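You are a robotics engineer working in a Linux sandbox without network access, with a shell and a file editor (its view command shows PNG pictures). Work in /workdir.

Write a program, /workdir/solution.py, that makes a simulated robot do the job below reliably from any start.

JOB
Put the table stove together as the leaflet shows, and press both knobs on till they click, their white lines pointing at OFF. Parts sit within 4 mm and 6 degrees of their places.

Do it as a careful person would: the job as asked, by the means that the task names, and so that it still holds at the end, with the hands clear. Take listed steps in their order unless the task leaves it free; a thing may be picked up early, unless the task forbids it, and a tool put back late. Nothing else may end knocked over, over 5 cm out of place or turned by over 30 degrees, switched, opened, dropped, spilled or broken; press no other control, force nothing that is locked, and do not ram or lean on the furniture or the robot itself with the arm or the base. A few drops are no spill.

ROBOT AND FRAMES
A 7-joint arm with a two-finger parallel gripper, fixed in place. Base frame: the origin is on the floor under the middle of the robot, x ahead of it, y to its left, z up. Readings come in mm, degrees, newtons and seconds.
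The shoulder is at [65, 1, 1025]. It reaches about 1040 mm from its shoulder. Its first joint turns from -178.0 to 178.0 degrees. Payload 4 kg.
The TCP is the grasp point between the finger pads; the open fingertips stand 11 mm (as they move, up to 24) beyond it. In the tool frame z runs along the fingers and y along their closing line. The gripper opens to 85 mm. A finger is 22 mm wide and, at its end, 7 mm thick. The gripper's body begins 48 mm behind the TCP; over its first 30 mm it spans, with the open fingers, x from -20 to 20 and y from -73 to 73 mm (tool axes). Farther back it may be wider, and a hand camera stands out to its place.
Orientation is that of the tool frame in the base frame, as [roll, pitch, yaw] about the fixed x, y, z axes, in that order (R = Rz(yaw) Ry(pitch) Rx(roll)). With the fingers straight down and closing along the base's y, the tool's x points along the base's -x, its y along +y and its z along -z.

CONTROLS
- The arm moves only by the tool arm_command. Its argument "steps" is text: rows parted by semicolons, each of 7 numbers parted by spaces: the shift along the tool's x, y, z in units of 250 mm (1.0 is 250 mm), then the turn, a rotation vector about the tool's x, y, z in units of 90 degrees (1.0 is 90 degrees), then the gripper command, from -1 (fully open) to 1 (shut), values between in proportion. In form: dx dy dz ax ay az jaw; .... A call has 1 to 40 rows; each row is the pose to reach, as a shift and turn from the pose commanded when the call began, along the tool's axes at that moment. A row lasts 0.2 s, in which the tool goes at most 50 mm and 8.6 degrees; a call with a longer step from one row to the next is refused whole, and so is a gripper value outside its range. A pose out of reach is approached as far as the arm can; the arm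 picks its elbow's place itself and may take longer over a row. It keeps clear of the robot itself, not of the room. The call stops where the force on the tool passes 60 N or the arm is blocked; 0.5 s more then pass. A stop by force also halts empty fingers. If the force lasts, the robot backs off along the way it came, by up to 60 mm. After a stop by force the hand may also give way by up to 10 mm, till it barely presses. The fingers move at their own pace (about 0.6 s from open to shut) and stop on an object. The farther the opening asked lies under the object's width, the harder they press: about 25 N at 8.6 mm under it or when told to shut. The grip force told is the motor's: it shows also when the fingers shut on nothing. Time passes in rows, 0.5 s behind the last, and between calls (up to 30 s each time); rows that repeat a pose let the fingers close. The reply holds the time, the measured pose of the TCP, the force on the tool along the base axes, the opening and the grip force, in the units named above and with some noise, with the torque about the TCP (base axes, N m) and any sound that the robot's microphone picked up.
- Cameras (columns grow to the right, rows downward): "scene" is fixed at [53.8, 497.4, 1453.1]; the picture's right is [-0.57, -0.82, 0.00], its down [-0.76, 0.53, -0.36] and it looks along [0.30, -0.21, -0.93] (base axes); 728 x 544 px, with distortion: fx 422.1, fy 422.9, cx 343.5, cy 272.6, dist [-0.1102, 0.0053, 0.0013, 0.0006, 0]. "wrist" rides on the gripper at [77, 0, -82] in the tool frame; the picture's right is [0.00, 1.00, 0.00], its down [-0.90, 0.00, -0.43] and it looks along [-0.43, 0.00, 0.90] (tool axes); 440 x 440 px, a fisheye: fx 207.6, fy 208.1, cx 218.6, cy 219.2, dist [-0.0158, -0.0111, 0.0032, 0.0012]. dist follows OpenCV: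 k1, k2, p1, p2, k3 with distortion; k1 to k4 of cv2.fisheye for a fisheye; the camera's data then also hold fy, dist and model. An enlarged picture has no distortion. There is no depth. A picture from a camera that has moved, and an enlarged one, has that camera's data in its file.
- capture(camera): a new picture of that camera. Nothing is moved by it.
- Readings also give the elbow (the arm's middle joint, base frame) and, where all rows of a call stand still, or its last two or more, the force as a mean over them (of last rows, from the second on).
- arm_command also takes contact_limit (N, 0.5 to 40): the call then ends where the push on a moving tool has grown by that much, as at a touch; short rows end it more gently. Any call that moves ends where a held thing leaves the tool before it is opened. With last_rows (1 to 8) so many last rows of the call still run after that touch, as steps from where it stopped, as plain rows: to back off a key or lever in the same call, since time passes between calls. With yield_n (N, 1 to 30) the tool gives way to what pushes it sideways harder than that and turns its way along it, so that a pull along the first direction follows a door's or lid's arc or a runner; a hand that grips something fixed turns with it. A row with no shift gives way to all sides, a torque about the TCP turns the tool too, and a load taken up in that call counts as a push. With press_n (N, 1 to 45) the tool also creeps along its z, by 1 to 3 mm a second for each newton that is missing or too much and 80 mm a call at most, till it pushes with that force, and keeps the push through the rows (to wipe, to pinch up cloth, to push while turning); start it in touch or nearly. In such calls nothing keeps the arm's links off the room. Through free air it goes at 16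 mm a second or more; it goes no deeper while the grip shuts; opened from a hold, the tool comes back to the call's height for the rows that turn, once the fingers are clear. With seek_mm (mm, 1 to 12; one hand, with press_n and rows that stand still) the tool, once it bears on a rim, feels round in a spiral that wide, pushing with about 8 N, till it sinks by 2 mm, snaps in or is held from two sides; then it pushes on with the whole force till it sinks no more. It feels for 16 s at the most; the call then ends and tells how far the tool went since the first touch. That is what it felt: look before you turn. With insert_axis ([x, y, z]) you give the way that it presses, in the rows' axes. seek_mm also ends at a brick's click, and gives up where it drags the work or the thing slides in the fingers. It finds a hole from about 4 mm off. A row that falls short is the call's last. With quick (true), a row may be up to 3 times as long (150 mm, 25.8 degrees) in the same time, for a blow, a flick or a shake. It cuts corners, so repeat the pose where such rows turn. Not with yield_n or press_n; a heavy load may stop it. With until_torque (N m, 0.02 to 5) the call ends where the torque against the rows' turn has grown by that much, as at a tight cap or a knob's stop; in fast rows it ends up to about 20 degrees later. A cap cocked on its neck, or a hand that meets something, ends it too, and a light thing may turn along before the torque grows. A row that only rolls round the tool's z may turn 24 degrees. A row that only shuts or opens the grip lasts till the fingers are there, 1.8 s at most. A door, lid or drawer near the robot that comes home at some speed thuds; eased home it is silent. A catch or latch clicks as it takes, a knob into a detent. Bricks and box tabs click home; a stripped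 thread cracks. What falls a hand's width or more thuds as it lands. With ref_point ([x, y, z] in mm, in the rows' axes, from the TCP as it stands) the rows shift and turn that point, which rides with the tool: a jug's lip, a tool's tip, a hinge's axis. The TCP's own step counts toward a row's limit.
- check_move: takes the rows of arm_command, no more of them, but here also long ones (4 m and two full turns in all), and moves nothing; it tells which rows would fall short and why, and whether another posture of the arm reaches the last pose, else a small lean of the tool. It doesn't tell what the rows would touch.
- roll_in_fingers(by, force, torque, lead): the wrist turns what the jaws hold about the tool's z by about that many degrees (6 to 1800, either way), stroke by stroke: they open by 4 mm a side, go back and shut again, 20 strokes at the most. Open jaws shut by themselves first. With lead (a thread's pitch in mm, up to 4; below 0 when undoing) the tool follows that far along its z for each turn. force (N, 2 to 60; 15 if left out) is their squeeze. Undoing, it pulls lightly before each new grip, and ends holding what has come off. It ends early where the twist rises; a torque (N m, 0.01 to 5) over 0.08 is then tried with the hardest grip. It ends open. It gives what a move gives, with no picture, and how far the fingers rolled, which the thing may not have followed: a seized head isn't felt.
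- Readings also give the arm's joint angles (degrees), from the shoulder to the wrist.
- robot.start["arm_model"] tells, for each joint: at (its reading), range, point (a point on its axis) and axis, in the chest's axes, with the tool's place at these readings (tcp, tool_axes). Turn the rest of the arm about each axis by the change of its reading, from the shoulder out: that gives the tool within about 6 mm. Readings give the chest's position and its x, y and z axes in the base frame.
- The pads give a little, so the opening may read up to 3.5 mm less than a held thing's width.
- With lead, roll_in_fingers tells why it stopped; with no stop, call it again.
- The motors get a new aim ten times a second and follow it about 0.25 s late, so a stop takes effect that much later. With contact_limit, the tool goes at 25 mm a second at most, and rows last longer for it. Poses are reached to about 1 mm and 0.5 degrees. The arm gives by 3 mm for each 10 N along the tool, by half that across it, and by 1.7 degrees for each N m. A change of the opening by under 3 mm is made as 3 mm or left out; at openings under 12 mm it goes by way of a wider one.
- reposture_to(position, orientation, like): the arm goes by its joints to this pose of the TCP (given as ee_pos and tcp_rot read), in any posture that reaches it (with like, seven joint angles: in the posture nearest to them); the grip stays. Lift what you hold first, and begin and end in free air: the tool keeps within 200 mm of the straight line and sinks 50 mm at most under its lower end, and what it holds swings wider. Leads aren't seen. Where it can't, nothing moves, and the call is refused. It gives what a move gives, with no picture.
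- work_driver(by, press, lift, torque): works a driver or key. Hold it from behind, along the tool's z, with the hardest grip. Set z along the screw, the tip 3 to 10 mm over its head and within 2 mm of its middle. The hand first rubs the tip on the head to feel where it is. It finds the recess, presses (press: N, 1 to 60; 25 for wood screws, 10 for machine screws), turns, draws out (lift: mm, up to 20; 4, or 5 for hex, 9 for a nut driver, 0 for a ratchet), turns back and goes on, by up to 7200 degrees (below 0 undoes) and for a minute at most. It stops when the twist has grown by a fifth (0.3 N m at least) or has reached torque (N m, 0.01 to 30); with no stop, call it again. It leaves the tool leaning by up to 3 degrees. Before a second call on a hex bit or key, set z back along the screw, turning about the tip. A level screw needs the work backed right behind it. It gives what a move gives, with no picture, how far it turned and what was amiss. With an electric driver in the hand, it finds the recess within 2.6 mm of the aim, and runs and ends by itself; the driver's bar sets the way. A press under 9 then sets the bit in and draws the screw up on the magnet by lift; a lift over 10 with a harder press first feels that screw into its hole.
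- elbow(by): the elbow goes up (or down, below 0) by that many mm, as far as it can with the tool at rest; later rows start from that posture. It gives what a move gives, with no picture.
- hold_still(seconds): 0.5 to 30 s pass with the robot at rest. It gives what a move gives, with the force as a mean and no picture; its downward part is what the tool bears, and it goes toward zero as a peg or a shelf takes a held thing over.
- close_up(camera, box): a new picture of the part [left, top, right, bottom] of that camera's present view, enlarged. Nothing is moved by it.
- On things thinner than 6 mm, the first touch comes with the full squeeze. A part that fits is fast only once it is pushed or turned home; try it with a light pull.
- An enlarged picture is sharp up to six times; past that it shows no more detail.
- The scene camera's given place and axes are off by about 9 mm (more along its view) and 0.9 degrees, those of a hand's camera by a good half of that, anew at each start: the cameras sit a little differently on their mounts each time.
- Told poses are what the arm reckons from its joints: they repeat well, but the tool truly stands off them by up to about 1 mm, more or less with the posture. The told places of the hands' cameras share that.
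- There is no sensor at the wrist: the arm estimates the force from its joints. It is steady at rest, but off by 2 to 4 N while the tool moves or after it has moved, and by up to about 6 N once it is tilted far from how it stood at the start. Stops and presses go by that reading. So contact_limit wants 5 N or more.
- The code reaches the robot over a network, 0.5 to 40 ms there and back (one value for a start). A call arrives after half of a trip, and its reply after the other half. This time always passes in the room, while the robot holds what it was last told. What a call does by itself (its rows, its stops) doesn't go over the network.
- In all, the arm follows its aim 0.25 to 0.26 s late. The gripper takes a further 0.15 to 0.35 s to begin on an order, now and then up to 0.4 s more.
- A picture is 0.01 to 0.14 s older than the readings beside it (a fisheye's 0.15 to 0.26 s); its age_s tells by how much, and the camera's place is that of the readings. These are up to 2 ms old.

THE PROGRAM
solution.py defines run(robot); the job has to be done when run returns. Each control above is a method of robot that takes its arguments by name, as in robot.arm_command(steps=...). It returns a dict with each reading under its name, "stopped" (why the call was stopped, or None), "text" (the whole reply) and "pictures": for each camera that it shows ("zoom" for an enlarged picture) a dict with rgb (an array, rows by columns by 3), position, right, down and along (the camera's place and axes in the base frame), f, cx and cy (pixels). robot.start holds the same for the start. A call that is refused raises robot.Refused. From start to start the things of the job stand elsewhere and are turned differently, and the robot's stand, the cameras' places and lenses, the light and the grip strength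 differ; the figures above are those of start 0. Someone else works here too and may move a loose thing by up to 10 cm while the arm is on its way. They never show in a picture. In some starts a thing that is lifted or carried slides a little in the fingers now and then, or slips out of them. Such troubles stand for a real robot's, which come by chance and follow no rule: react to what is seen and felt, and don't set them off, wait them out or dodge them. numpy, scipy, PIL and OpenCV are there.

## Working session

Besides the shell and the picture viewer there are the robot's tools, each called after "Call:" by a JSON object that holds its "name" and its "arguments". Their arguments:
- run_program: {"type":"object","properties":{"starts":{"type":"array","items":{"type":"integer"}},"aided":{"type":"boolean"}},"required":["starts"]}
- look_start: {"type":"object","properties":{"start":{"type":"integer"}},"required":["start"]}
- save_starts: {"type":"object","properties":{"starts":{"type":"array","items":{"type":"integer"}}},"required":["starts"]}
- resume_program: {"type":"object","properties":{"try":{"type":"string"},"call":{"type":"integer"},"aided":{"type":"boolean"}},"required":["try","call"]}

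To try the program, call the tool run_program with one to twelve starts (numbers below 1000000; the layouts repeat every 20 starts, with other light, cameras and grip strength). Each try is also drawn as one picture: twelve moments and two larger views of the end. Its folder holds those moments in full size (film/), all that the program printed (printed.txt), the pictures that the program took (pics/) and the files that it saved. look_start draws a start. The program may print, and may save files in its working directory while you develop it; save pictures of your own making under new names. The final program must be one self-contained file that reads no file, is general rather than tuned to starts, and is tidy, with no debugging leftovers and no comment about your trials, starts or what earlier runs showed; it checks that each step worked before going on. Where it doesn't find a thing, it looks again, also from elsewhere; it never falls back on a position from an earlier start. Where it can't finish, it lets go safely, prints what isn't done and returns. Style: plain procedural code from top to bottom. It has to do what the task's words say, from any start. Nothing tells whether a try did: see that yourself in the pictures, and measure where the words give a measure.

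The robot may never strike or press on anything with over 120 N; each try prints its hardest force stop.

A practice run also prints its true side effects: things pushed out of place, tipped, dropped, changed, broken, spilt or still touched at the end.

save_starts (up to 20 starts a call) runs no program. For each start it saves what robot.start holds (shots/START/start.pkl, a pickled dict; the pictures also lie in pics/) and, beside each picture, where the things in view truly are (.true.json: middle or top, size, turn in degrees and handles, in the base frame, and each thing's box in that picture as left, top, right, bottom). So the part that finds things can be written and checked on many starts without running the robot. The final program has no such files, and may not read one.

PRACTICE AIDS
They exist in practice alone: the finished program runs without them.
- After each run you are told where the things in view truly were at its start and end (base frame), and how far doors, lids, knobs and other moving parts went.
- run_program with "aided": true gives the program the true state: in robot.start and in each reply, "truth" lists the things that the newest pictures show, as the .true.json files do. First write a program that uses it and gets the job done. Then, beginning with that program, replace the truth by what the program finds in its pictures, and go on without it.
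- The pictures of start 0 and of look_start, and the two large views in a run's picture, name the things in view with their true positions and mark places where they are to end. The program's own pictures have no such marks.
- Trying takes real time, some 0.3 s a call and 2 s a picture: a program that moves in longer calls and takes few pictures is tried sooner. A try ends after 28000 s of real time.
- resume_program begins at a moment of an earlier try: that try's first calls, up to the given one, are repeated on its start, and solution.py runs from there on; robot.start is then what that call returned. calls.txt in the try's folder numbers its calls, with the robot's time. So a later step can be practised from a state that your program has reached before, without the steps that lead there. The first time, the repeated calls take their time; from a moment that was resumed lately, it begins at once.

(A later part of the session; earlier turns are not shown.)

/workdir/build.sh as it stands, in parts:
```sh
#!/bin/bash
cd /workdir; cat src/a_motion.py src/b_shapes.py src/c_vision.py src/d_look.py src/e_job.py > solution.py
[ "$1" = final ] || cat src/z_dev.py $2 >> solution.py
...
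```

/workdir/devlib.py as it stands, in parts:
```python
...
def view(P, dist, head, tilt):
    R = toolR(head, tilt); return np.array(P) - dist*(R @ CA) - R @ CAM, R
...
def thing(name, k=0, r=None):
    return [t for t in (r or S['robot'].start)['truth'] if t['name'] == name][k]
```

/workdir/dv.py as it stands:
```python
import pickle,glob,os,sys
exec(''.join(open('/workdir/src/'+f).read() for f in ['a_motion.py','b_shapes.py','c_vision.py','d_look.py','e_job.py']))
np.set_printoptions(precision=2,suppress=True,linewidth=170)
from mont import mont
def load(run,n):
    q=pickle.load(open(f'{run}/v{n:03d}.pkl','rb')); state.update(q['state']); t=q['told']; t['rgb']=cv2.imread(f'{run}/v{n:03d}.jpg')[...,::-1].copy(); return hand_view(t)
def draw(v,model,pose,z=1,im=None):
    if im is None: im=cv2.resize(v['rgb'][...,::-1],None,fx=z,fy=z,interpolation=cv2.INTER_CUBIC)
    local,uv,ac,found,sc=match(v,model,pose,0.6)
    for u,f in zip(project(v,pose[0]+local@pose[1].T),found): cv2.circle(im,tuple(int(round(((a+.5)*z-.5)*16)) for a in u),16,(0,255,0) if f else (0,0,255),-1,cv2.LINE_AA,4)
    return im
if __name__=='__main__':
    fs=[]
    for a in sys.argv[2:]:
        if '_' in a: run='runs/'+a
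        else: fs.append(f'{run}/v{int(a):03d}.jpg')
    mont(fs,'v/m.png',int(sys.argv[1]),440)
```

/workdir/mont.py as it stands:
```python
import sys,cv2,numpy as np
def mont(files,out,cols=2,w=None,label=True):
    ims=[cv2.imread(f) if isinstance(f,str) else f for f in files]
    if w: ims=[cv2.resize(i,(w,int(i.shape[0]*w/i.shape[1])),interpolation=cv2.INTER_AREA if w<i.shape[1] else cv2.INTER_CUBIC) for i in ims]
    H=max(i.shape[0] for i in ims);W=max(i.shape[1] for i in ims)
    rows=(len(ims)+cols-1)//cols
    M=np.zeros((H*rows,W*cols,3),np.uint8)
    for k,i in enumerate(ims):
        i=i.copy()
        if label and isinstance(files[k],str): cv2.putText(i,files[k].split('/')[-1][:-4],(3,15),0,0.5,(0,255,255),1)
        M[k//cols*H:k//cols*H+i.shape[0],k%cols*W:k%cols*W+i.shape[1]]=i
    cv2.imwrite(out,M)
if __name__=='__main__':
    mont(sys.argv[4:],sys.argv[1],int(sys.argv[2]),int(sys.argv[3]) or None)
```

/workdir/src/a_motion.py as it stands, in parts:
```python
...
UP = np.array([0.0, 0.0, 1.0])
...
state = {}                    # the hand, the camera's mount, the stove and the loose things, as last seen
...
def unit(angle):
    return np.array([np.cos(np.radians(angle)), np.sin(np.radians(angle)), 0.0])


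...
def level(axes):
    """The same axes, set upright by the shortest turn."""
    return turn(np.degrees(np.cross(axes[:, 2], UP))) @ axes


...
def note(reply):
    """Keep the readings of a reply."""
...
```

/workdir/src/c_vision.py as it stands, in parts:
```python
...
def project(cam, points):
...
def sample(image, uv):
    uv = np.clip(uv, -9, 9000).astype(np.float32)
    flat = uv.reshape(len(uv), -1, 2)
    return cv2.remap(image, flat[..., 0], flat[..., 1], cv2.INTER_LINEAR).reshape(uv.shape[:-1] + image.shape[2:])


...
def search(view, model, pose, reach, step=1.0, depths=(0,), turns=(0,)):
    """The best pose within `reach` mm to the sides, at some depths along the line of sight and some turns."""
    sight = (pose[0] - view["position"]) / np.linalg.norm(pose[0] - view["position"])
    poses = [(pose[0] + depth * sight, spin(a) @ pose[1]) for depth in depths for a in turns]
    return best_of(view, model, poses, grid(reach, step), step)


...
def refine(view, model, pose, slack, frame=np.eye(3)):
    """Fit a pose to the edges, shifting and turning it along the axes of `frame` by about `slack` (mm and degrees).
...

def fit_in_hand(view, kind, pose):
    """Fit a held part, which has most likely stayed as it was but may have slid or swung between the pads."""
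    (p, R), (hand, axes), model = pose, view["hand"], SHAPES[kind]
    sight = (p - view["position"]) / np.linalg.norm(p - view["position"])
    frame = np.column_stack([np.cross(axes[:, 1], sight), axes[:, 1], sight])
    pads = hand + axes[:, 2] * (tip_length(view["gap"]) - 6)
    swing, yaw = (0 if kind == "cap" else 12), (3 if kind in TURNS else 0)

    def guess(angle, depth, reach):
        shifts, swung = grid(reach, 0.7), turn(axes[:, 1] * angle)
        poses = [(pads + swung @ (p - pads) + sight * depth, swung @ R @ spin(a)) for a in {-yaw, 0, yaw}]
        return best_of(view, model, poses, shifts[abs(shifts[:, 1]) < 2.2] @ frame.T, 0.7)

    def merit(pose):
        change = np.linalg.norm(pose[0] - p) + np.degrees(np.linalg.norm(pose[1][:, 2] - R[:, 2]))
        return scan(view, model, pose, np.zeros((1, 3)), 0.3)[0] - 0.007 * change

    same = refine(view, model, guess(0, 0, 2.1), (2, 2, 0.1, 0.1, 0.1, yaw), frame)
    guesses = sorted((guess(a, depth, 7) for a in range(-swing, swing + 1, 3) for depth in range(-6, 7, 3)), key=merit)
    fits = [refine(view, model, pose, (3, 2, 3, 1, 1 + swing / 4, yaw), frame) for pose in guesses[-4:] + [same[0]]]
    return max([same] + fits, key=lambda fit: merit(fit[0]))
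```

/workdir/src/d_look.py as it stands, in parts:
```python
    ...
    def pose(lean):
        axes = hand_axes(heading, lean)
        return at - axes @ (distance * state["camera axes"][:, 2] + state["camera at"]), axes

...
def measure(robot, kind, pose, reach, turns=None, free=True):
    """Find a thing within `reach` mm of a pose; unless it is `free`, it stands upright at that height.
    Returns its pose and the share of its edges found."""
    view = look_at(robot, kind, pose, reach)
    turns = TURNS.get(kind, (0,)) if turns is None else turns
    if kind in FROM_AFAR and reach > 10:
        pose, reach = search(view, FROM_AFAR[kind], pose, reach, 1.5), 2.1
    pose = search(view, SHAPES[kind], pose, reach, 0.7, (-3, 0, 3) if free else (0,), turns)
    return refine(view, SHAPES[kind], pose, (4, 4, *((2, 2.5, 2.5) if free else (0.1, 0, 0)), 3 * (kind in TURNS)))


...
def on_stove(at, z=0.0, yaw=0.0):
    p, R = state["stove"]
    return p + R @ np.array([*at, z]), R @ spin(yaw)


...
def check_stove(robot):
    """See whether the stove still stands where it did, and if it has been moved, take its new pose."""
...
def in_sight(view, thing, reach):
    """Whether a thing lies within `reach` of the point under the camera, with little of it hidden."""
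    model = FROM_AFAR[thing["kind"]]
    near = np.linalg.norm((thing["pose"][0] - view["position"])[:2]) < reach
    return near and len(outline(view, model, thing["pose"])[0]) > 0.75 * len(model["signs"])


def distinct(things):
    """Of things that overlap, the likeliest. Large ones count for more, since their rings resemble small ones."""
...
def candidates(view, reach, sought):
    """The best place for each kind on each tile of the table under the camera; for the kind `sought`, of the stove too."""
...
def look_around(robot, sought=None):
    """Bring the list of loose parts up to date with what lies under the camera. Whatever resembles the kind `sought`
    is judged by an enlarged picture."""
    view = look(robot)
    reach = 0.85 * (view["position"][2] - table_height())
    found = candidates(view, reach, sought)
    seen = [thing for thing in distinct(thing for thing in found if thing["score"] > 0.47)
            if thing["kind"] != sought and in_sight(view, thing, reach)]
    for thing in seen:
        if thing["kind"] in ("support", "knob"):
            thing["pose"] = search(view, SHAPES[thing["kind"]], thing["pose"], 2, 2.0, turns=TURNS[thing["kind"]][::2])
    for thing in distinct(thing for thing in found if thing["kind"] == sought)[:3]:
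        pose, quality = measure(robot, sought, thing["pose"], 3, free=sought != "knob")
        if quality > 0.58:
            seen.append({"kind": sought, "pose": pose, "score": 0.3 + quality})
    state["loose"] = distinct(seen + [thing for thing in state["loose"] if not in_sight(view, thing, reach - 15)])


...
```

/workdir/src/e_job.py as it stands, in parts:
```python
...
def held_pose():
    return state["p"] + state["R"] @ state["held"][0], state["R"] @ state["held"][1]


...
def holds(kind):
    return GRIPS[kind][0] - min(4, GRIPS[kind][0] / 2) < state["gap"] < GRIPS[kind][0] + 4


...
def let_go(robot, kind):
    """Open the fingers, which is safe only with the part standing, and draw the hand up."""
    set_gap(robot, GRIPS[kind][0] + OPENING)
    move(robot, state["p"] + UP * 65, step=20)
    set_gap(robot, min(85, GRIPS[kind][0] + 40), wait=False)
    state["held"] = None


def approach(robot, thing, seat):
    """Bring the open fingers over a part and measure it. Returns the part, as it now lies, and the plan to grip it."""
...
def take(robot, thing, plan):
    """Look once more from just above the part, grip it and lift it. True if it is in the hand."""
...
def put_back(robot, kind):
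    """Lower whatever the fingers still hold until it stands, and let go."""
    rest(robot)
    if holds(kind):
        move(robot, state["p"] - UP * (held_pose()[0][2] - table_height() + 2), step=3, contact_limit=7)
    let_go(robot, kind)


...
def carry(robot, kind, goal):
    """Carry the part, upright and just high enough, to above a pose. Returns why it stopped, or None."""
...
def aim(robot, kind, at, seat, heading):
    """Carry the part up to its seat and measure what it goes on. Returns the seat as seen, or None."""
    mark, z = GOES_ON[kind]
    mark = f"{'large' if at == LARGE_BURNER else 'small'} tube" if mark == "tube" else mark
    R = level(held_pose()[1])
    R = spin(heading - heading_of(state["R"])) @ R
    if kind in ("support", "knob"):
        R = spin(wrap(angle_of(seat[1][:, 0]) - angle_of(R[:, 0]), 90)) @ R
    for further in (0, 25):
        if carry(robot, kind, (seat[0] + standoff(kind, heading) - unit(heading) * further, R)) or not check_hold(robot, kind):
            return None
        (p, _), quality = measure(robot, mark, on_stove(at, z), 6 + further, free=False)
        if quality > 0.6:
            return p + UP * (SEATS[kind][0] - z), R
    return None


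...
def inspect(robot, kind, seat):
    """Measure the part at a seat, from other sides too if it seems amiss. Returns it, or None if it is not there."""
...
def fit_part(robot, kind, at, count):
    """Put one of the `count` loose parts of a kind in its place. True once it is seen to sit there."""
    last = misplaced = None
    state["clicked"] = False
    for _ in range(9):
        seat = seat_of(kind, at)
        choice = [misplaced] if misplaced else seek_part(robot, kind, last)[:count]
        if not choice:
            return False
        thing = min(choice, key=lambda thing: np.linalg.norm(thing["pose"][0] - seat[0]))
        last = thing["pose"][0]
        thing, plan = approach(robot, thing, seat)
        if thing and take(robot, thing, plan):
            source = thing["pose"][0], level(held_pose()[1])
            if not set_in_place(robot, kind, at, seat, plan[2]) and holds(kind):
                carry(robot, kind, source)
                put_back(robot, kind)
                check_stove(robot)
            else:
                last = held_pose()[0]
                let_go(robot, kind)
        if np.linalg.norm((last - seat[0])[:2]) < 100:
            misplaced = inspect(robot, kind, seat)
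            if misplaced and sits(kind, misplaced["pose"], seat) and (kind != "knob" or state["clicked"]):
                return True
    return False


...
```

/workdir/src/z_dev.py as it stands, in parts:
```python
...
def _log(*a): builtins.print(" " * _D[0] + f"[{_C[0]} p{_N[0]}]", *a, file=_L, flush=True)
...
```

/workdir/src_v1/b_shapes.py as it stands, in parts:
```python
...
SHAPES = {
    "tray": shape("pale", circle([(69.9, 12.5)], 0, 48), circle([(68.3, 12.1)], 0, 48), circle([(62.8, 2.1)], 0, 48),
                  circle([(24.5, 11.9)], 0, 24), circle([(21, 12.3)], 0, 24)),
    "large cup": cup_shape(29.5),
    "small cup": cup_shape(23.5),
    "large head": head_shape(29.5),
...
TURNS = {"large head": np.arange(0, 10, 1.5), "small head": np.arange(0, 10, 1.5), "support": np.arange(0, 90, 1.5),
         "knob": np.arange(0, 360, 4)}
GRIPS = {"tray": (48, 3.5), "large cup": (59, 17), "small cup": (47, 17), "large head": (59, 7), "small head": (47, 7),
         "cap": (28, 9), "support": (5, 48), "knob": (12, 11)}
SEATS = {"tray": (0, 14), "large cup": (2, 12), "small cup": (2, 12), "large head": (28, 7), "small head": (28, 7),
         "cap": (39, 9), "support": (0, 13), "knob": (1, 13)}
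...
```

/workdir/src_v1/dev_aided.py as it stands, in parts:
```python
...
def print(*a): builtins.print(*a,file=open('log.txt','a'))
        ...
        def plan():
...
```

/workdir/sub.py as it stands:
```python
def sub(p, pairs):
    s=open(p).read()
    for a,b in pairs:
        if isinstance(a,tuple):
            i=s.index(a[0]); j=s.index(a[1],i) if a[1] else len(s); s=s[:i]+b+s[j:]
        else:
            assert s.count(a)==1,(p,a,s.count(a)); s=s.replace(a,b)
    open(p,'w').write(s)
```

```bash
cd /workdir && ./rep.sh 015 120 | grep -v "STOP stopped in row .: it sank"; sed -n '/> fit_part (cap/,$p' runs/015_start39/log.txt | cut -c1-190
```

```text
== runs/015_start31 [667 p194] END 759.5 cpu 70
44: [132 p49] take  -> False 
111:  [270 p91] feel_for_seat  -> None [654.7 336.1 812.5] F[-1.4 -0.9  1.1]
179:  [407 p130] feel_for_seat  -> None [463.4 529.2 850.1] F[ 0.4 -0.3  2. ]
254:  [557 p173] STOP stopped in row 4: the held thing left the tool; the commanded pose is now the measured one  [312.3
255: [557 p173] set_in_place  -> False 
292:   [659 p193] SHORT [499.5 307.9 874.5] [499.6 308.  848.8] [33.2, 35.7, -0.8, 97.3, -2.5, 35.6, 13.3] joints allow 
  hold small cup p89 [0.2 0.  2.1] [-0.4  1.9 -0. ] 0.95
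  lower small cup 9.37
  lower cap 7.23
  offsets 1.4 2.3 1.4 0.5 1.1 1.4 1.6 2.5 5.8 5.7 5.3 2.6 0.3 0.3
== runs/015_start37 [631 p182] END 749.7 cpu 65
70:  [184 p62] feel_for_seat  -> None [399.2 489.9 812.5] F[ 2.5 -0.2  0.1]
100:  [240 p81] feel_for_seat  -> None [593.1 304.  812.6] F[ 1.9 -1.6  0.2]
246:  [550 p164] feel_for_seat  -> None [377.6 338.2 812.7] F[ 1.1 -1.6 -0.9]
276:  [608 p181] feel_for_seat  -> None [442.7 276.1 813. ] F[ 0.8 -0.7  0.4]
278:   [623 p181] SHORT [446.1 280.4 864.8] [446.1 280.3 843.4] [43.4, 43.2, 11.1, 83.6, -5.7, 65.8, 14.9] joints allow 
  lower large cup 10.58
  lower small cup 11.88
  lower knob 12.35
  lower knob 12.70
  offsets 1.6 1.4 0.6 0.7 1.7 1.8 2.7 0.6 3.5 4.1 4.1 0.4 0.2 0.4
== runs/015_start38 [689 p207] END 776.0 cpu 72
109:  [264 p90] feel_for_seat  -> None [525.5 346.6 812. ] F[ 0.9 -0.2  2.2]
144: [332 p109] take  -> False 
277:  [610 p191] feel_for_seat  -> None [311.6 393.5 811.1] F[ 0.6 -0.1  2.1]
305:  [668 p206] feel_for_seat  -> None [373.4 327.2 811.5] F[-0.9  0.   2.9]
307:   [681 p206] SHORT [368.7 324.4 871.1] [368.9 324.4 849.3] [37.3, 27.3, -12.8, 116.4, 17.1, 24.3, -20.1] joints all
  repostures 3
  lower small cup 11.15
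  lower knob 11.15
  lower knob 12.16
  offsets 1.4 2.1 1.0 0.4 1.5 1.6 1.9 5.5 5.4 4.8 2.8 2.6 1.1 0.4 0.4
== runs/015_start39 [479 p167] END 525.5 cpu 57
165:  [371 p123] STOP stopped in row 5: the held thing left the tool; the commanded pose is now the measured one : thud
167: [371 p123] set_in_place  -> False 
228:[477 p167] fit_part  -> False 
  repostures 2
  offsets 1.0 1.1 1.3 1.4 1.0 2.2 7.8 5.0 5.5 7.9 4.9 6.3 7.9 5.6 5.7 7.4 5.1 6.4 8.1 5.0 6.9 7.0 5.3 6.4 6.4 5.0 6.0 7.6 5.8 7.3
[340 p111] > fit_part (cap (-135.00 29.70) 1)
  [344 p113] measure (cap [427.7 605.4 809.7]y0.0t0.0 3) -> ([442.6 593.4 797. ]y-0.0t3.5 0.55) 
  [345 p114] measure (cap [512.2 816.4 739.7]y0.0t0.0 3) -> ([502.8 812.2 750.8]y-0.1t13.1 0.47) 
  [346 p115] measure (cap [468.2 878.4 739.7]y0.0t0.0 3) -> ([472.5 873.7 737.6]y-0.0t11.1 0.30) 
 [346 p115] look_around  -> None support[180, 849]0.73 small cup[550, 380]0.94 support[851, 312]0.68 knob[279, 350]0.80 knob[329, 287]0.59
  [350 p117] measure (cap [204.3 392.2 739.7]y0.0t0.0 3) -> ([206.9 386.4 734.5]y0.0t0.4 1.00) 
  [351 p118] measure (cap [ 34.3 428.2 739.7]y0.0t0.0 3) -> ([ 33.2 426.2 739.8]y-0.0t0.3 0.39) 
  [352 p119] measure (cap [ 75.3 429.7 739.7]y0.0t0.0 3) -> ([ 73.9 435.  742.2]y-0.0t0.1 0.41) 
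 [352 p119] look_around  -> None cap[207, 386]1.30 support[180, 849]0.73 small cup[550, 380]0.94 support[851, 312]0.68 knob[279, 350]0.80 knob[329, 287]0.59
 [352 p119] plan_grip  -> (69.31 9 62.36) 
 [356 p120] look_around  -> None support[180, 849]0.73 small cup[550, 380]0.94 support[851, 312]0.68 cap[204, 391]0.82 knob[279, 348]0.60 knob[329, 287]0.59
 [357 p121] measure (cap [206.9 386.4 734.5]y0.0t0.4 12) -> ([203.9 390.4 739.1]y-0.0t0.3 1.00) 
 [357 p121] plan_grip  -> (69.31 9 62.36) 
  [361 p122] measure (cap [203.9 390.4 739.1]y-0.0t0.3 4) -> ([204.  390.  739.4]y2.0t0.3 1.00) 
  [369 p123] check_hold  -> True [-1.7 -0.1 33.9] tilt [-0.2 -0.1 -0. ] q 1.00 gap 27.9
 [369 p123] take  -> True 
  [371 p123] STOP stopped in row 5: the held thing left the tool; the commanded pose is now the measured one : thud
stopped in row 5: the held thing left the tool; the c [280.4 480.8 906.5] [-0.5 -0.9 -1.1] 0.0
 [371 p123] set_in_place  -> False 
  [377 p125] measure (cap [287.6 410.6 739.7]y0.0t0.0 3) -> ([288.1 408.1 733.6]y-0.0t0.4 0.91) 
  [378 p126] measure (cap [423.1 673.6 809.7]y0.0t0.0 3) -> ([427.6 676.4 808.1]y0.2t6.8 0.99) 
  [379 p127] measure (cap [323.6 297.6 739.7]y0.0t0.0 3) -> ([320.2 298.5 742. ]y0.7t12.9 0.38) 
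 [379 p127] look_around  -> None cap[428, 676]1.29 cap[288, 408]1.21 support[180, 849]0.73 small cup[550, 380]0.94 support[851, 312]0.68 knob[279, 350]0.73 knob[328, 288]0.66
 [379 p127] plan_grip  -> (54.31 15 62.36) 
 [383 p128] look_around  -> None cap[288, 408]1.21 support[180, 849]0.73 small cup[550, 380]0.94 support[851, 312]0.68 knob[279, 350]0.73 knob[328, 288]0.66
 [384 p129] measure (cap [427.6 676.4 808.1]y0.2t6.8 12) -> ([420.  663.5 805.2]y0.2t6.9 0.17) 
  [386 p130] measure (cap [392.5 634.9 848.7]y-50.7t0.0 8) -> ([386.3 630.2 845.5]y-57.0t9.6 0.45) 
  [390 p131] measure (cap [392.5 634.9 848.7]y-50.7t0.0 8) -> ([394.9 639.3 848. ]y-56.7t2.7 0.59) 
  [393 p132] measure (cap [392.5 634.9 848.7]y-50.7t0.0 8) -> ([387.3 636.8 847.5]y-53.7t3.1 0.83) 
 [393 p132] inspect  -> <cap [387.3 636.8 847.5]y-53.7t3.1 s0.83> 
 [393 p132] plan_grip  -> (69.31 9 62.36) 
 [396 p133] look_around  -> None cap[288, 408]1.21 support[180, 849]0.73 small cup[550, 380]0.94 support[851, 312]0.68 knob[279, 350]0.73 knob[328, 288]0.66
 [397 p134] measure (cap [387.3 636.8 847.5]y-53.7t3.1 12) -> ([394.1 642.1 850.1]y-53.7t3.3 0.45) 
  [399 p135] measure (cap [392.5 634.9 848.7]y-50.7t0.0 8) -> ([394.4 642.6 851.6]y-47.7t0.2 0.47) 
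  [402 p136] measure (cap [392.5 634.9 848.7]y-50.7t0.0 8) -> ([395.1 639.1 848.6]y-56.7t0.8 0.56) 
  [405 p137] measure (cap [392.5 634.9 848.7]y-50.7t0.0 8) -> ([386.7 637.4 848.4]y-50.7t0.6 0.69) 
 [405 p137] inspect  -> <cap [386.7 637.4 848.4]y-50.7t0.6 s0.69> 
 [405 p137] plan_grip  -> (69.31 9 62.36) 
 [408 p138] look_around  -> None cap[288, 408]1.21 support[180, 849]0.73 small cup[550, 380]0.94 support[851, 312]0.68 knob[279, 350]0.73 knob[328, 288]0.66
 [409 p139] measure (cap [386.7 637.4 848.4]y-50.7t0.6 12) -> ([390.1 642.8 852.5]y-50.7t1.5 0.41) 
  [411 p140] measure (cap [392.5 634.9 848.7]y-50.7t0.0 8) -> ([394.4 642.6 851.6]y-53.7t0.1 0.48) 
  [414 p141] measure (cap [392.5 634.9 848.7]y-50.7t0.0 8) -> ([395.  639.9 850.5]y-56.7t0.9 0.55) 
  [417 p142] measure (cap [392.5 634.9 848.7]y-50.7t0.0 8) -> ([387.  636.5 845. ]y-56.7t1.2 0.72) 
 [417 p142] inspect  -> <cap [387.  636.5 845. ]y-56.7t1.2 s0.72> 
 [417 p142] plan_grip  -> (69.31 9 62.36) 
 [420 p143] look_around  -> None cap[288, 408]1.21 support[180, 849]0.73 small cup[550, 380]0.94 support[851, 312]0.68 knob[279, 350]0.73 knob[328, 288]0.66
 [421 p144] measure (cap [387.  636.5 845. ]y-56.7t1.2 12) -> ([391.  642.2 849.1]y-56.7t4.1 0.48) 
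  [423 p145] measure (cap [392.5 634.9 848.7]y-50.7t0.0 8) -> ([393.6 642.2 849.9]y-50.7t0.1 0.48) 
  [426 p146] measure (cap [392.5 634.9 848.7]y-50.7t0.0 8) -> ([394.2 639.7 848.4]y-56.7t2.0 0.53) 
  [429 p147] measure (cap [392.5 634.9 848.7]y-50.7t0.0 8) -> ([386.7 637.5 848.8]y-50.7t2.0 0.69) 
 [429 p147] inspect  -> <cap [386.7 637.5 848.8]y-50.7t2.0 s0.69> 
 [429 p147] plan_grip  -> (69.31 9 62.36) 
 [432 p148] look_around  -> None cap[288, 408]1.21 support[180, 849]0.73 small cup[550, 380]0.94 support[851, 312]0.68 knob[279, 350]0.73 knob[328, 288]0.66
 [433 p149] measure (cap [386.7 637.5 848.8]y-50.7t2.0 12) -> ([394.9 644.9 855.7]y-50.7t1.7 0.52) 
  [435 p150] measure (cap [392.5 634.9 848.7]y-50.7t0.0 8) -> ([394.1 642.8 851.2]y-50.7t0.1 0.47) 
  [438 p151] measure (cap [392.5 634.9 848.7]y-50.7t0.0 8) -> ([394.7 639.4 847.2]y-56.7t0.6 0.61) 
  [441 p152] measure (cap [392.5 634.9 848.7]y-50.7t0.0 8) -> ([386.2 637.6 848.7]y-50.7t1.5 0.72) 
 [441 p152] inspect  -> <cap [386.2 637.6 848.7]y-50.7t1.5 s0.72> 
 [441 p152] plan_grip  -> (69.31 9 62.36) 
 [444 p153] look_around  -> None cap[288, 408]1.21 support[180, 849]0.73 small cup[550, 380]0.94 support[851, 312]0.68 knob[279, 350]0.73 knob[328, 288]0.66
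 [445 p154] measure (cap [386.2 637.6 848.7]y-50.7t1.5 12) -> ([394.9 644.1 854.8]y-50.7t1.5 0.45) 
  [447 p155] measure (cap [392.5 634.9 848.7]y-50.7t0.0 8) -> ([394.3 641.7 848.8]y-56.7t0.2 0.52) 
  [450 p156] measure (cap [392.5 634.9 848.7]y-50.7t0.0 8) -> ([394.6 639.8 848.9]y-56.7t1.3 0.55) 
  [453 p157] measure (cap [392.5 634.9 848.7]y-50.7t0.0 8) -> ([386.8 637.9 849.4]y-53.7t1.9 0.77) 
 [453 p157] inspect  -> <cap [386.8 637.9 849.4]y-53.7t1.9 s0.77> 
 [453 p157] plan_grip  -> (69.31 9 62.36) 
 [456 p158] look_around  -> None cap[288, 408]1.21 support[180, 849]0.73 small cup[550, 380]0.94 support[851, 312]0.68 knob[279, 350]0.73 knob[328, 288]0.66
 [457 p159] measure (cap [386.8 637.9 849.4]y-53.7t1.9 12) -> ([395.5 642.4 852.1]y-53.7t1.7 0.48) 
  [459 p160] measure (cap [392.5 634.9 848.7]y-50.7t0.0 8) -> ([393.3 641.2 846.6]y-56.7t0.0 0.47) 
  [462 p161] measure (cap [392.5 634.9 848.7]y-50.7t0.0 8) -> ([395.  639.2 847.7]y-44.7t0.6 0.56) 
  [465 p162] measure (cap [392.5 634.9 848.7]y-50.7t0.0 8) -> ([386.6 635.7 847.4]y-44.7t0.5 0.69) 
 [465 p162] inspect  -> <cap [386.6 635.7 847.4]y-44.7t0.5 s0.69> 
 [465 p162] plan_grip  -> (69.31 9 62.36) 
 [468 p163] look_around  -> None cap[288, 408]1.21 support[180, 849]0.73 small cup[550, 380]0.94 support[851, 312]0.68 knob[279, 350]0.73 knob[328, 288]0.66
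 [469 p164] measure (cap [386.6 635.7 847.4]y-44.7t0.5 12) -> ([394.  642.2 850.2]y-44.7t0.3 0.42) 
  [471 p165] measure (cap [392.5 634.9 848.7]y-50.7t0.0 8) -> ([393.9 642.4 851.2]y-56.7t0.2 0.48) 
  [474 p166] measure (cap [392.5 634.9 848.7]y-50.7t0.0 8) -> ([395.1 640.1 850.8]y-44.7t0.1 0.48) 
  [477 p167] measure (cap [392.5 634.9 848.7]y-50.7t0.0 8) -> ([385.3 636.2 852.1]y-50.7t0.9 0.69) 
 [477 p167] inspect  -> <cap [385.3 636.2 852.1]y-50.7t0.9 s0.69> 
[477 p167] fit_part  -> False 
[479 p167] END 525.5 cpu 57
```

```bash
cd /workdir && python3 dv.py 4 015_start39 113 117 121 125 126 128 132 134 && python3 -c "
import cv2; im=cv2.imread('v/m.png'); cv2.imwrite('v/m.png',cv2.resize(im,None,fx=.75,fy=.75,interpolation=cv2.INTER_AREA))"
```

```text
(no output)
```

View /workdir/v/m.png

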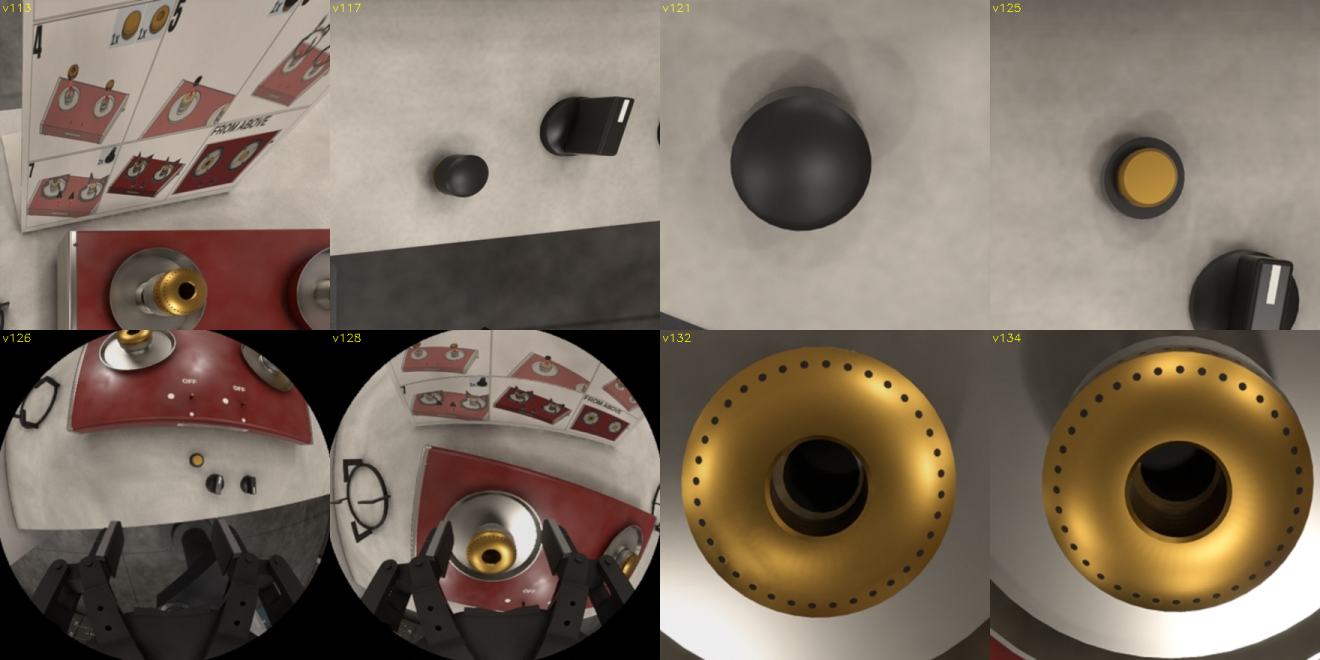

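```bash
cd /workdir && grep -B3 -A6 "STOP" runs/015_start31/log.txt | grep -A8 -B3 "left the tool" | cut -c1-220
python3 - <<'E'
from dv import *
import re
def ratio(v,pose):
    ring=np.array([unit(a) for a in range(0,360,20)])
    ins=np.vstack([ring*r+UP*18 for r in (3,7,11)]); out=ring*19+UP*12
    f=lambda P: sample(v['rgb'],project(v,pose[0]+P@pose[1].T))[:,0].astype(float)
    i,o=f(ins),f(out); return np.percentile(i,[10,50,80,95]),np.percentile(o,[25,50,75])
for run in sorted(glob.glob('runs/014*'))[:8]+['runs/015_start39']:
    for l in open(run+'/log.txt'):
        m=re.search(r'p(\d+)\] measure \(cap .*? (\d+)\) -> \(\[(.*?)\]y.*? ([\d.]+)\)',l)
        if m and float(m.group(4))>0.55 and m.group(2)!='4' and int(m.group(1))<140:
            v=load(run,int(m.group(1))); print(run[-2:],m.group(1),m.group(2),m.group(4),*ratio(v,(np.array(m.group(3).split(),float),np.eye(3))))
E
```

```text
  [548 p172] measure (knob [316.5 371.2 740.7]y38.5t0.0 4) -> ([316.5 370.7 740.7]y38.9t0.0 0.96) 
  [556 p173] check_hold  -> True [-2.8 -1.2 38.1] tilt [0.4 0.8 0.1] q 0.96 gap 12.8
 [556 p173] take  -> True 
  [557 p173] STOP stopped in row 4: the held thing left the tool; the commanded pose is now the measured one  [312.3 367.8 846.6] [-2.   0.6 -0.1] 0.0
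 [557 p173] set_in_place  -> False 
 [559 p173] plan_grip  -> (-24.00 -12 45.04) 
 [564 p174] look_around  -> None knob[403, 243]0.73 small cup[783, 492]0.51
 [565 p175] measure (knob [400.  245.2 740.7]y-24.0t0.0 12) -> ([401.2 243.3 740.7]y-23.3t0.0 0.95) 
 [565 p175] plan_grip  -> (-23.32 -12 45.04) 
  [569 p176] measure (knob [401.2 243.3 740.7]y-23.3t0.0 4) -> ([401.3 243.4 740.7]y-23.4t0.0 0.94) 
26 71 12 0.94 [34.3  45.   61.4  73.35] [107.75 133.   140.5 ]
26 76 8 1.00 [32.3  42.5  54.   60.05] [ 90.5 131.  193.5]
27 70 12 0.95 [ 54.    70.    85.4  103.05] [163.   185.5  195.75]
27 75 8 1.00 [55.3  67.5  88.4  97.35] [141.25 183.5  250.25]
28 70 12 0.98 [48.3  62.   77.8  92.15] [144. 179. 188.]
28 75 8 0.98 [49.3  67.   78.8  93.35] [135.75 195.5  251.25]
30 75 12 0.98 [39.3  49.5  60.2  70.35] [113.25 132.   144.5 ]
30 80 8 1.00 [31.   39.5  48.4  62.05] [ 98.75 127.   133.25]
32 70 12 0.95 [39.  49.  62.8 71.7] [124.5  145.   151.75]
32 75 8 0.97 [30.3  39.5  51.4  61.35] [ 86.   117.   144.75]
33 70 12 0.95 [39.3 50.  61.8 73. ] [123.25 147.5  153.75]
33 75 8 0.98 [36.3  46.5  57.4  70.35] [102.25 139.5  174.  ]
35 90 12 0.97 [49.   65.   79.   91.35] [131. 164. 170.]
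35 95 8 0.98 [41.  55.  67.8 81. ] [114.75 164.5  207.  ]
39 117 3 1.00 [42.   50.   71.4  82.45] [120. 165. 181.]
39 121 12 1.00 [44.  55.  69.  82.1] [141.25 157.   165.  ]
39 125 3 0.91 [ 43.5  165.   175.4  182.35] [132.75 144.   155.75]
39 126 3 0.99 [0.  0.  0.  6.5] [  0.    25.   111.25]
39 131 8 0.59 [  3.    23.5   98.4  113.35] [115.25 150.5  204.5 ]
39 132 8 0.83 [ 2.   11.5  71.6  85.35] [113.75 131.5  147.  ]
39 136 8 0.56 [  3.    23.    98.8  109.35] [113.5  148.   198.25]
39 137 8 0.69 [ 2.   13.   78.8  90.35] [112.25 129.   149.25]
```

```bash
cd /workdir && python3 - <<'E'
from sub import sub
sub('src/c_vision.py',[('def fit_in_hand(','''def evenly_dark(view, pose):
    """Whether the cap's top is black all over, which tells it from holes and shadows."""
    ring = np.array([unit(a) for a in range(0, 360, 20)])
    top, around = (sample(view["rgb"], project(view, pose[0] + points @ pose[1].T))[:, 0]
                   for points in (np.vstack([ring * r + UP * 18 for r in (3, 7, 11)]), ring * 19 + UP * 12))
    low, middle, high = np.percentile(top, (10, 50, 90))
    return high < 3 * low and middle < 0.75 * np.median(around)


def fit_in_hand(''')])
sub('src/d_look.py',[
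('''    return refine(view, SHAPES[kind], pose, (4, 4, *((2, 2.5, 2.5) if free else (0.1, 0, 0)), 3 * (kind in TURNS)))
''','''    pose, quality = refine(view, SHAPES[kind], pose, (4, 4, *((2, 2.5, 2.5) if free else (0.1, 0, 0)), 3 * (kind in TURNS)))
    return pose, quality * (kind != "cap" or evenly_dark(view, pose))
'''),
('''    found = candidates(view, reach, sought)
    seen = [thing for thing in distinct(thing for thing in found if thing["score"] > 0.47)
            if thing["kind"] != sought and in_sight(view, thing, reach)]
''','''    found = candidates(view, reach, sought)
    seen = [thing for thing in distinct(thing for thing in found if thing["score"] > 0.47)
            if thing["kind"] != sought and in_sight(view, thing, reach)]
'''),
('if thing["kind"] == sought)[:3]:','if thing["kind"] == sought and in_sight(view, thing, reach))[:3]:'),
('3, free=sought != "knob")','3, free=False)'),
])
sub('src/e_job.py',[
('''        if quality > 0.6:
            return p + UP * (SEATS[kind][0] - z), R
''','''        if quality > 0.6:
            centring = np.clip((on_stove(at, z)[0] - p) / 2, -0.5, 0.5) * (mark in GRIPS)
            return p + centring + UP * (SEATS[kind][0] - z), R
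'''),
(('        thing, plan = approach(robot, thing, seat)\n        if thing and','            if misplaced and sits'),'''        thing, plan = approach(robot, thing, seat)
        misplaced = None
        if thing is None:
            continue
        if take(robot, thing, plan):
            source = thing["pose"][0], level(held_pose()[1])
            if not set_in_place(robot, kind, at, seat, plan[2]) and holds(kind):
                carry(robot, kind, source)
                put_back(robot, kind)
                check_stove(robot)
            else:
                last = held_pose()[0]
                let_go(robot, kind)
        if np.linalg.norm((last - seat[0])[:2]) < 60:
            misplaced = inspect(robot, kind, seat)
''')])
E
cat > v/drop.py <<'E'
# dev stress: drop each part once somewhere on its way
_rng = np.random.default_rng(); _DR = {"left": None, "kind": None}
_NAME={'drip tray':'tray','large burner cup':'large cup','small burner cup':'small cup','large burner head':'large head','small burner head':'small head','simmer cap':'cap','pan support':'support','stove knob':'knob'}
_DROP = globals().get("_DROP", set(_NAME.values()))
_fp = fit_part
def fit_part(robot, kind, at, count):
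    _DR.update(left=_rng.uniform(0.12, 0.95) if kind in _DROP else None, kind=kind, frac=True)
    return _fp(robot, kind, at, count)
_sip = set_in_place
def set_in_place(robot, kind, at, seat, heading):
    if _DR["left"] is not None and _DR["frac"]:
        _DR.update(left=_DR["left"] * (70 + np.linalg.norm((held_pose()[0] - seat[0])[:2]) - 50), frac=False)
    return _sip(robot, kind, at, seat, heading)
_sd = send
def send(robot, poses, **o):
    if _DR["left"] is not None and not _DR["frac"] and state["held"] is not None and not o:
        d = np.cumsum(np.linalg.norm(np.diff([state["p"]] + [q for q, _ in poses], axis=0), axis=1))
        if d[-1] < _DR["left"]:
            _DR["left"] -= d[-1]
        else:
            k = int(np.argmax(d >= _DR["left"])); _DR["left"] = None; p, R = state["p"], state["R"]
            poses = (list(poses) + [poses[-1]] * 3)[:k + 2]; jo = min(1, max(-1, 1 - 2 * (GRIPS[_DR["kind"]][0] + 25) / 85))
            rows = [[*(R.T @ (q - p) / 250), *(Rotation.from_matrix(R.T @ Q).as_rotvec(degrees=True) / 90), jo if i >= k - 1 else 1] for i, (q, Q) in enumerate(poses)]
            note(robot.arm_command(steps="; ".join(" ".join(f"{v:.6f}" for v in row) for row in rows)))
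            r = _sd(robot, [(state["p"], state["R"])] * 5); robot.hold_still(seconds=1.5); h = held_pose()[0]
            ts = [t for c in ("scene", "wrist") for t in robot.capture(camera=c).get("truth", []) if _NAME.get(t["name"]) == _DR["kind"]]
            t = min(ts, key=lambda t: np.linalg.norm(np.array(t["centre"])[:2] - h[:2])) if ts else None
            S = lambda x: ((np.array(x) - state["stove"][0]) @ state["stove"][1]).round()
            _log("DROP", _DR["kind"], "from", S(h), "to", t and (S(t["centre"]), "tilt", t["tilt"], "foot", round(t["foot_top_z"][0] - state["stove"][0][2])))
            return {**r, "stopped": "dropped"}
    return _sd(robot, poses, **o)
E
./build.sh dev v/drop.py
```

```text
1191 solution.py
```

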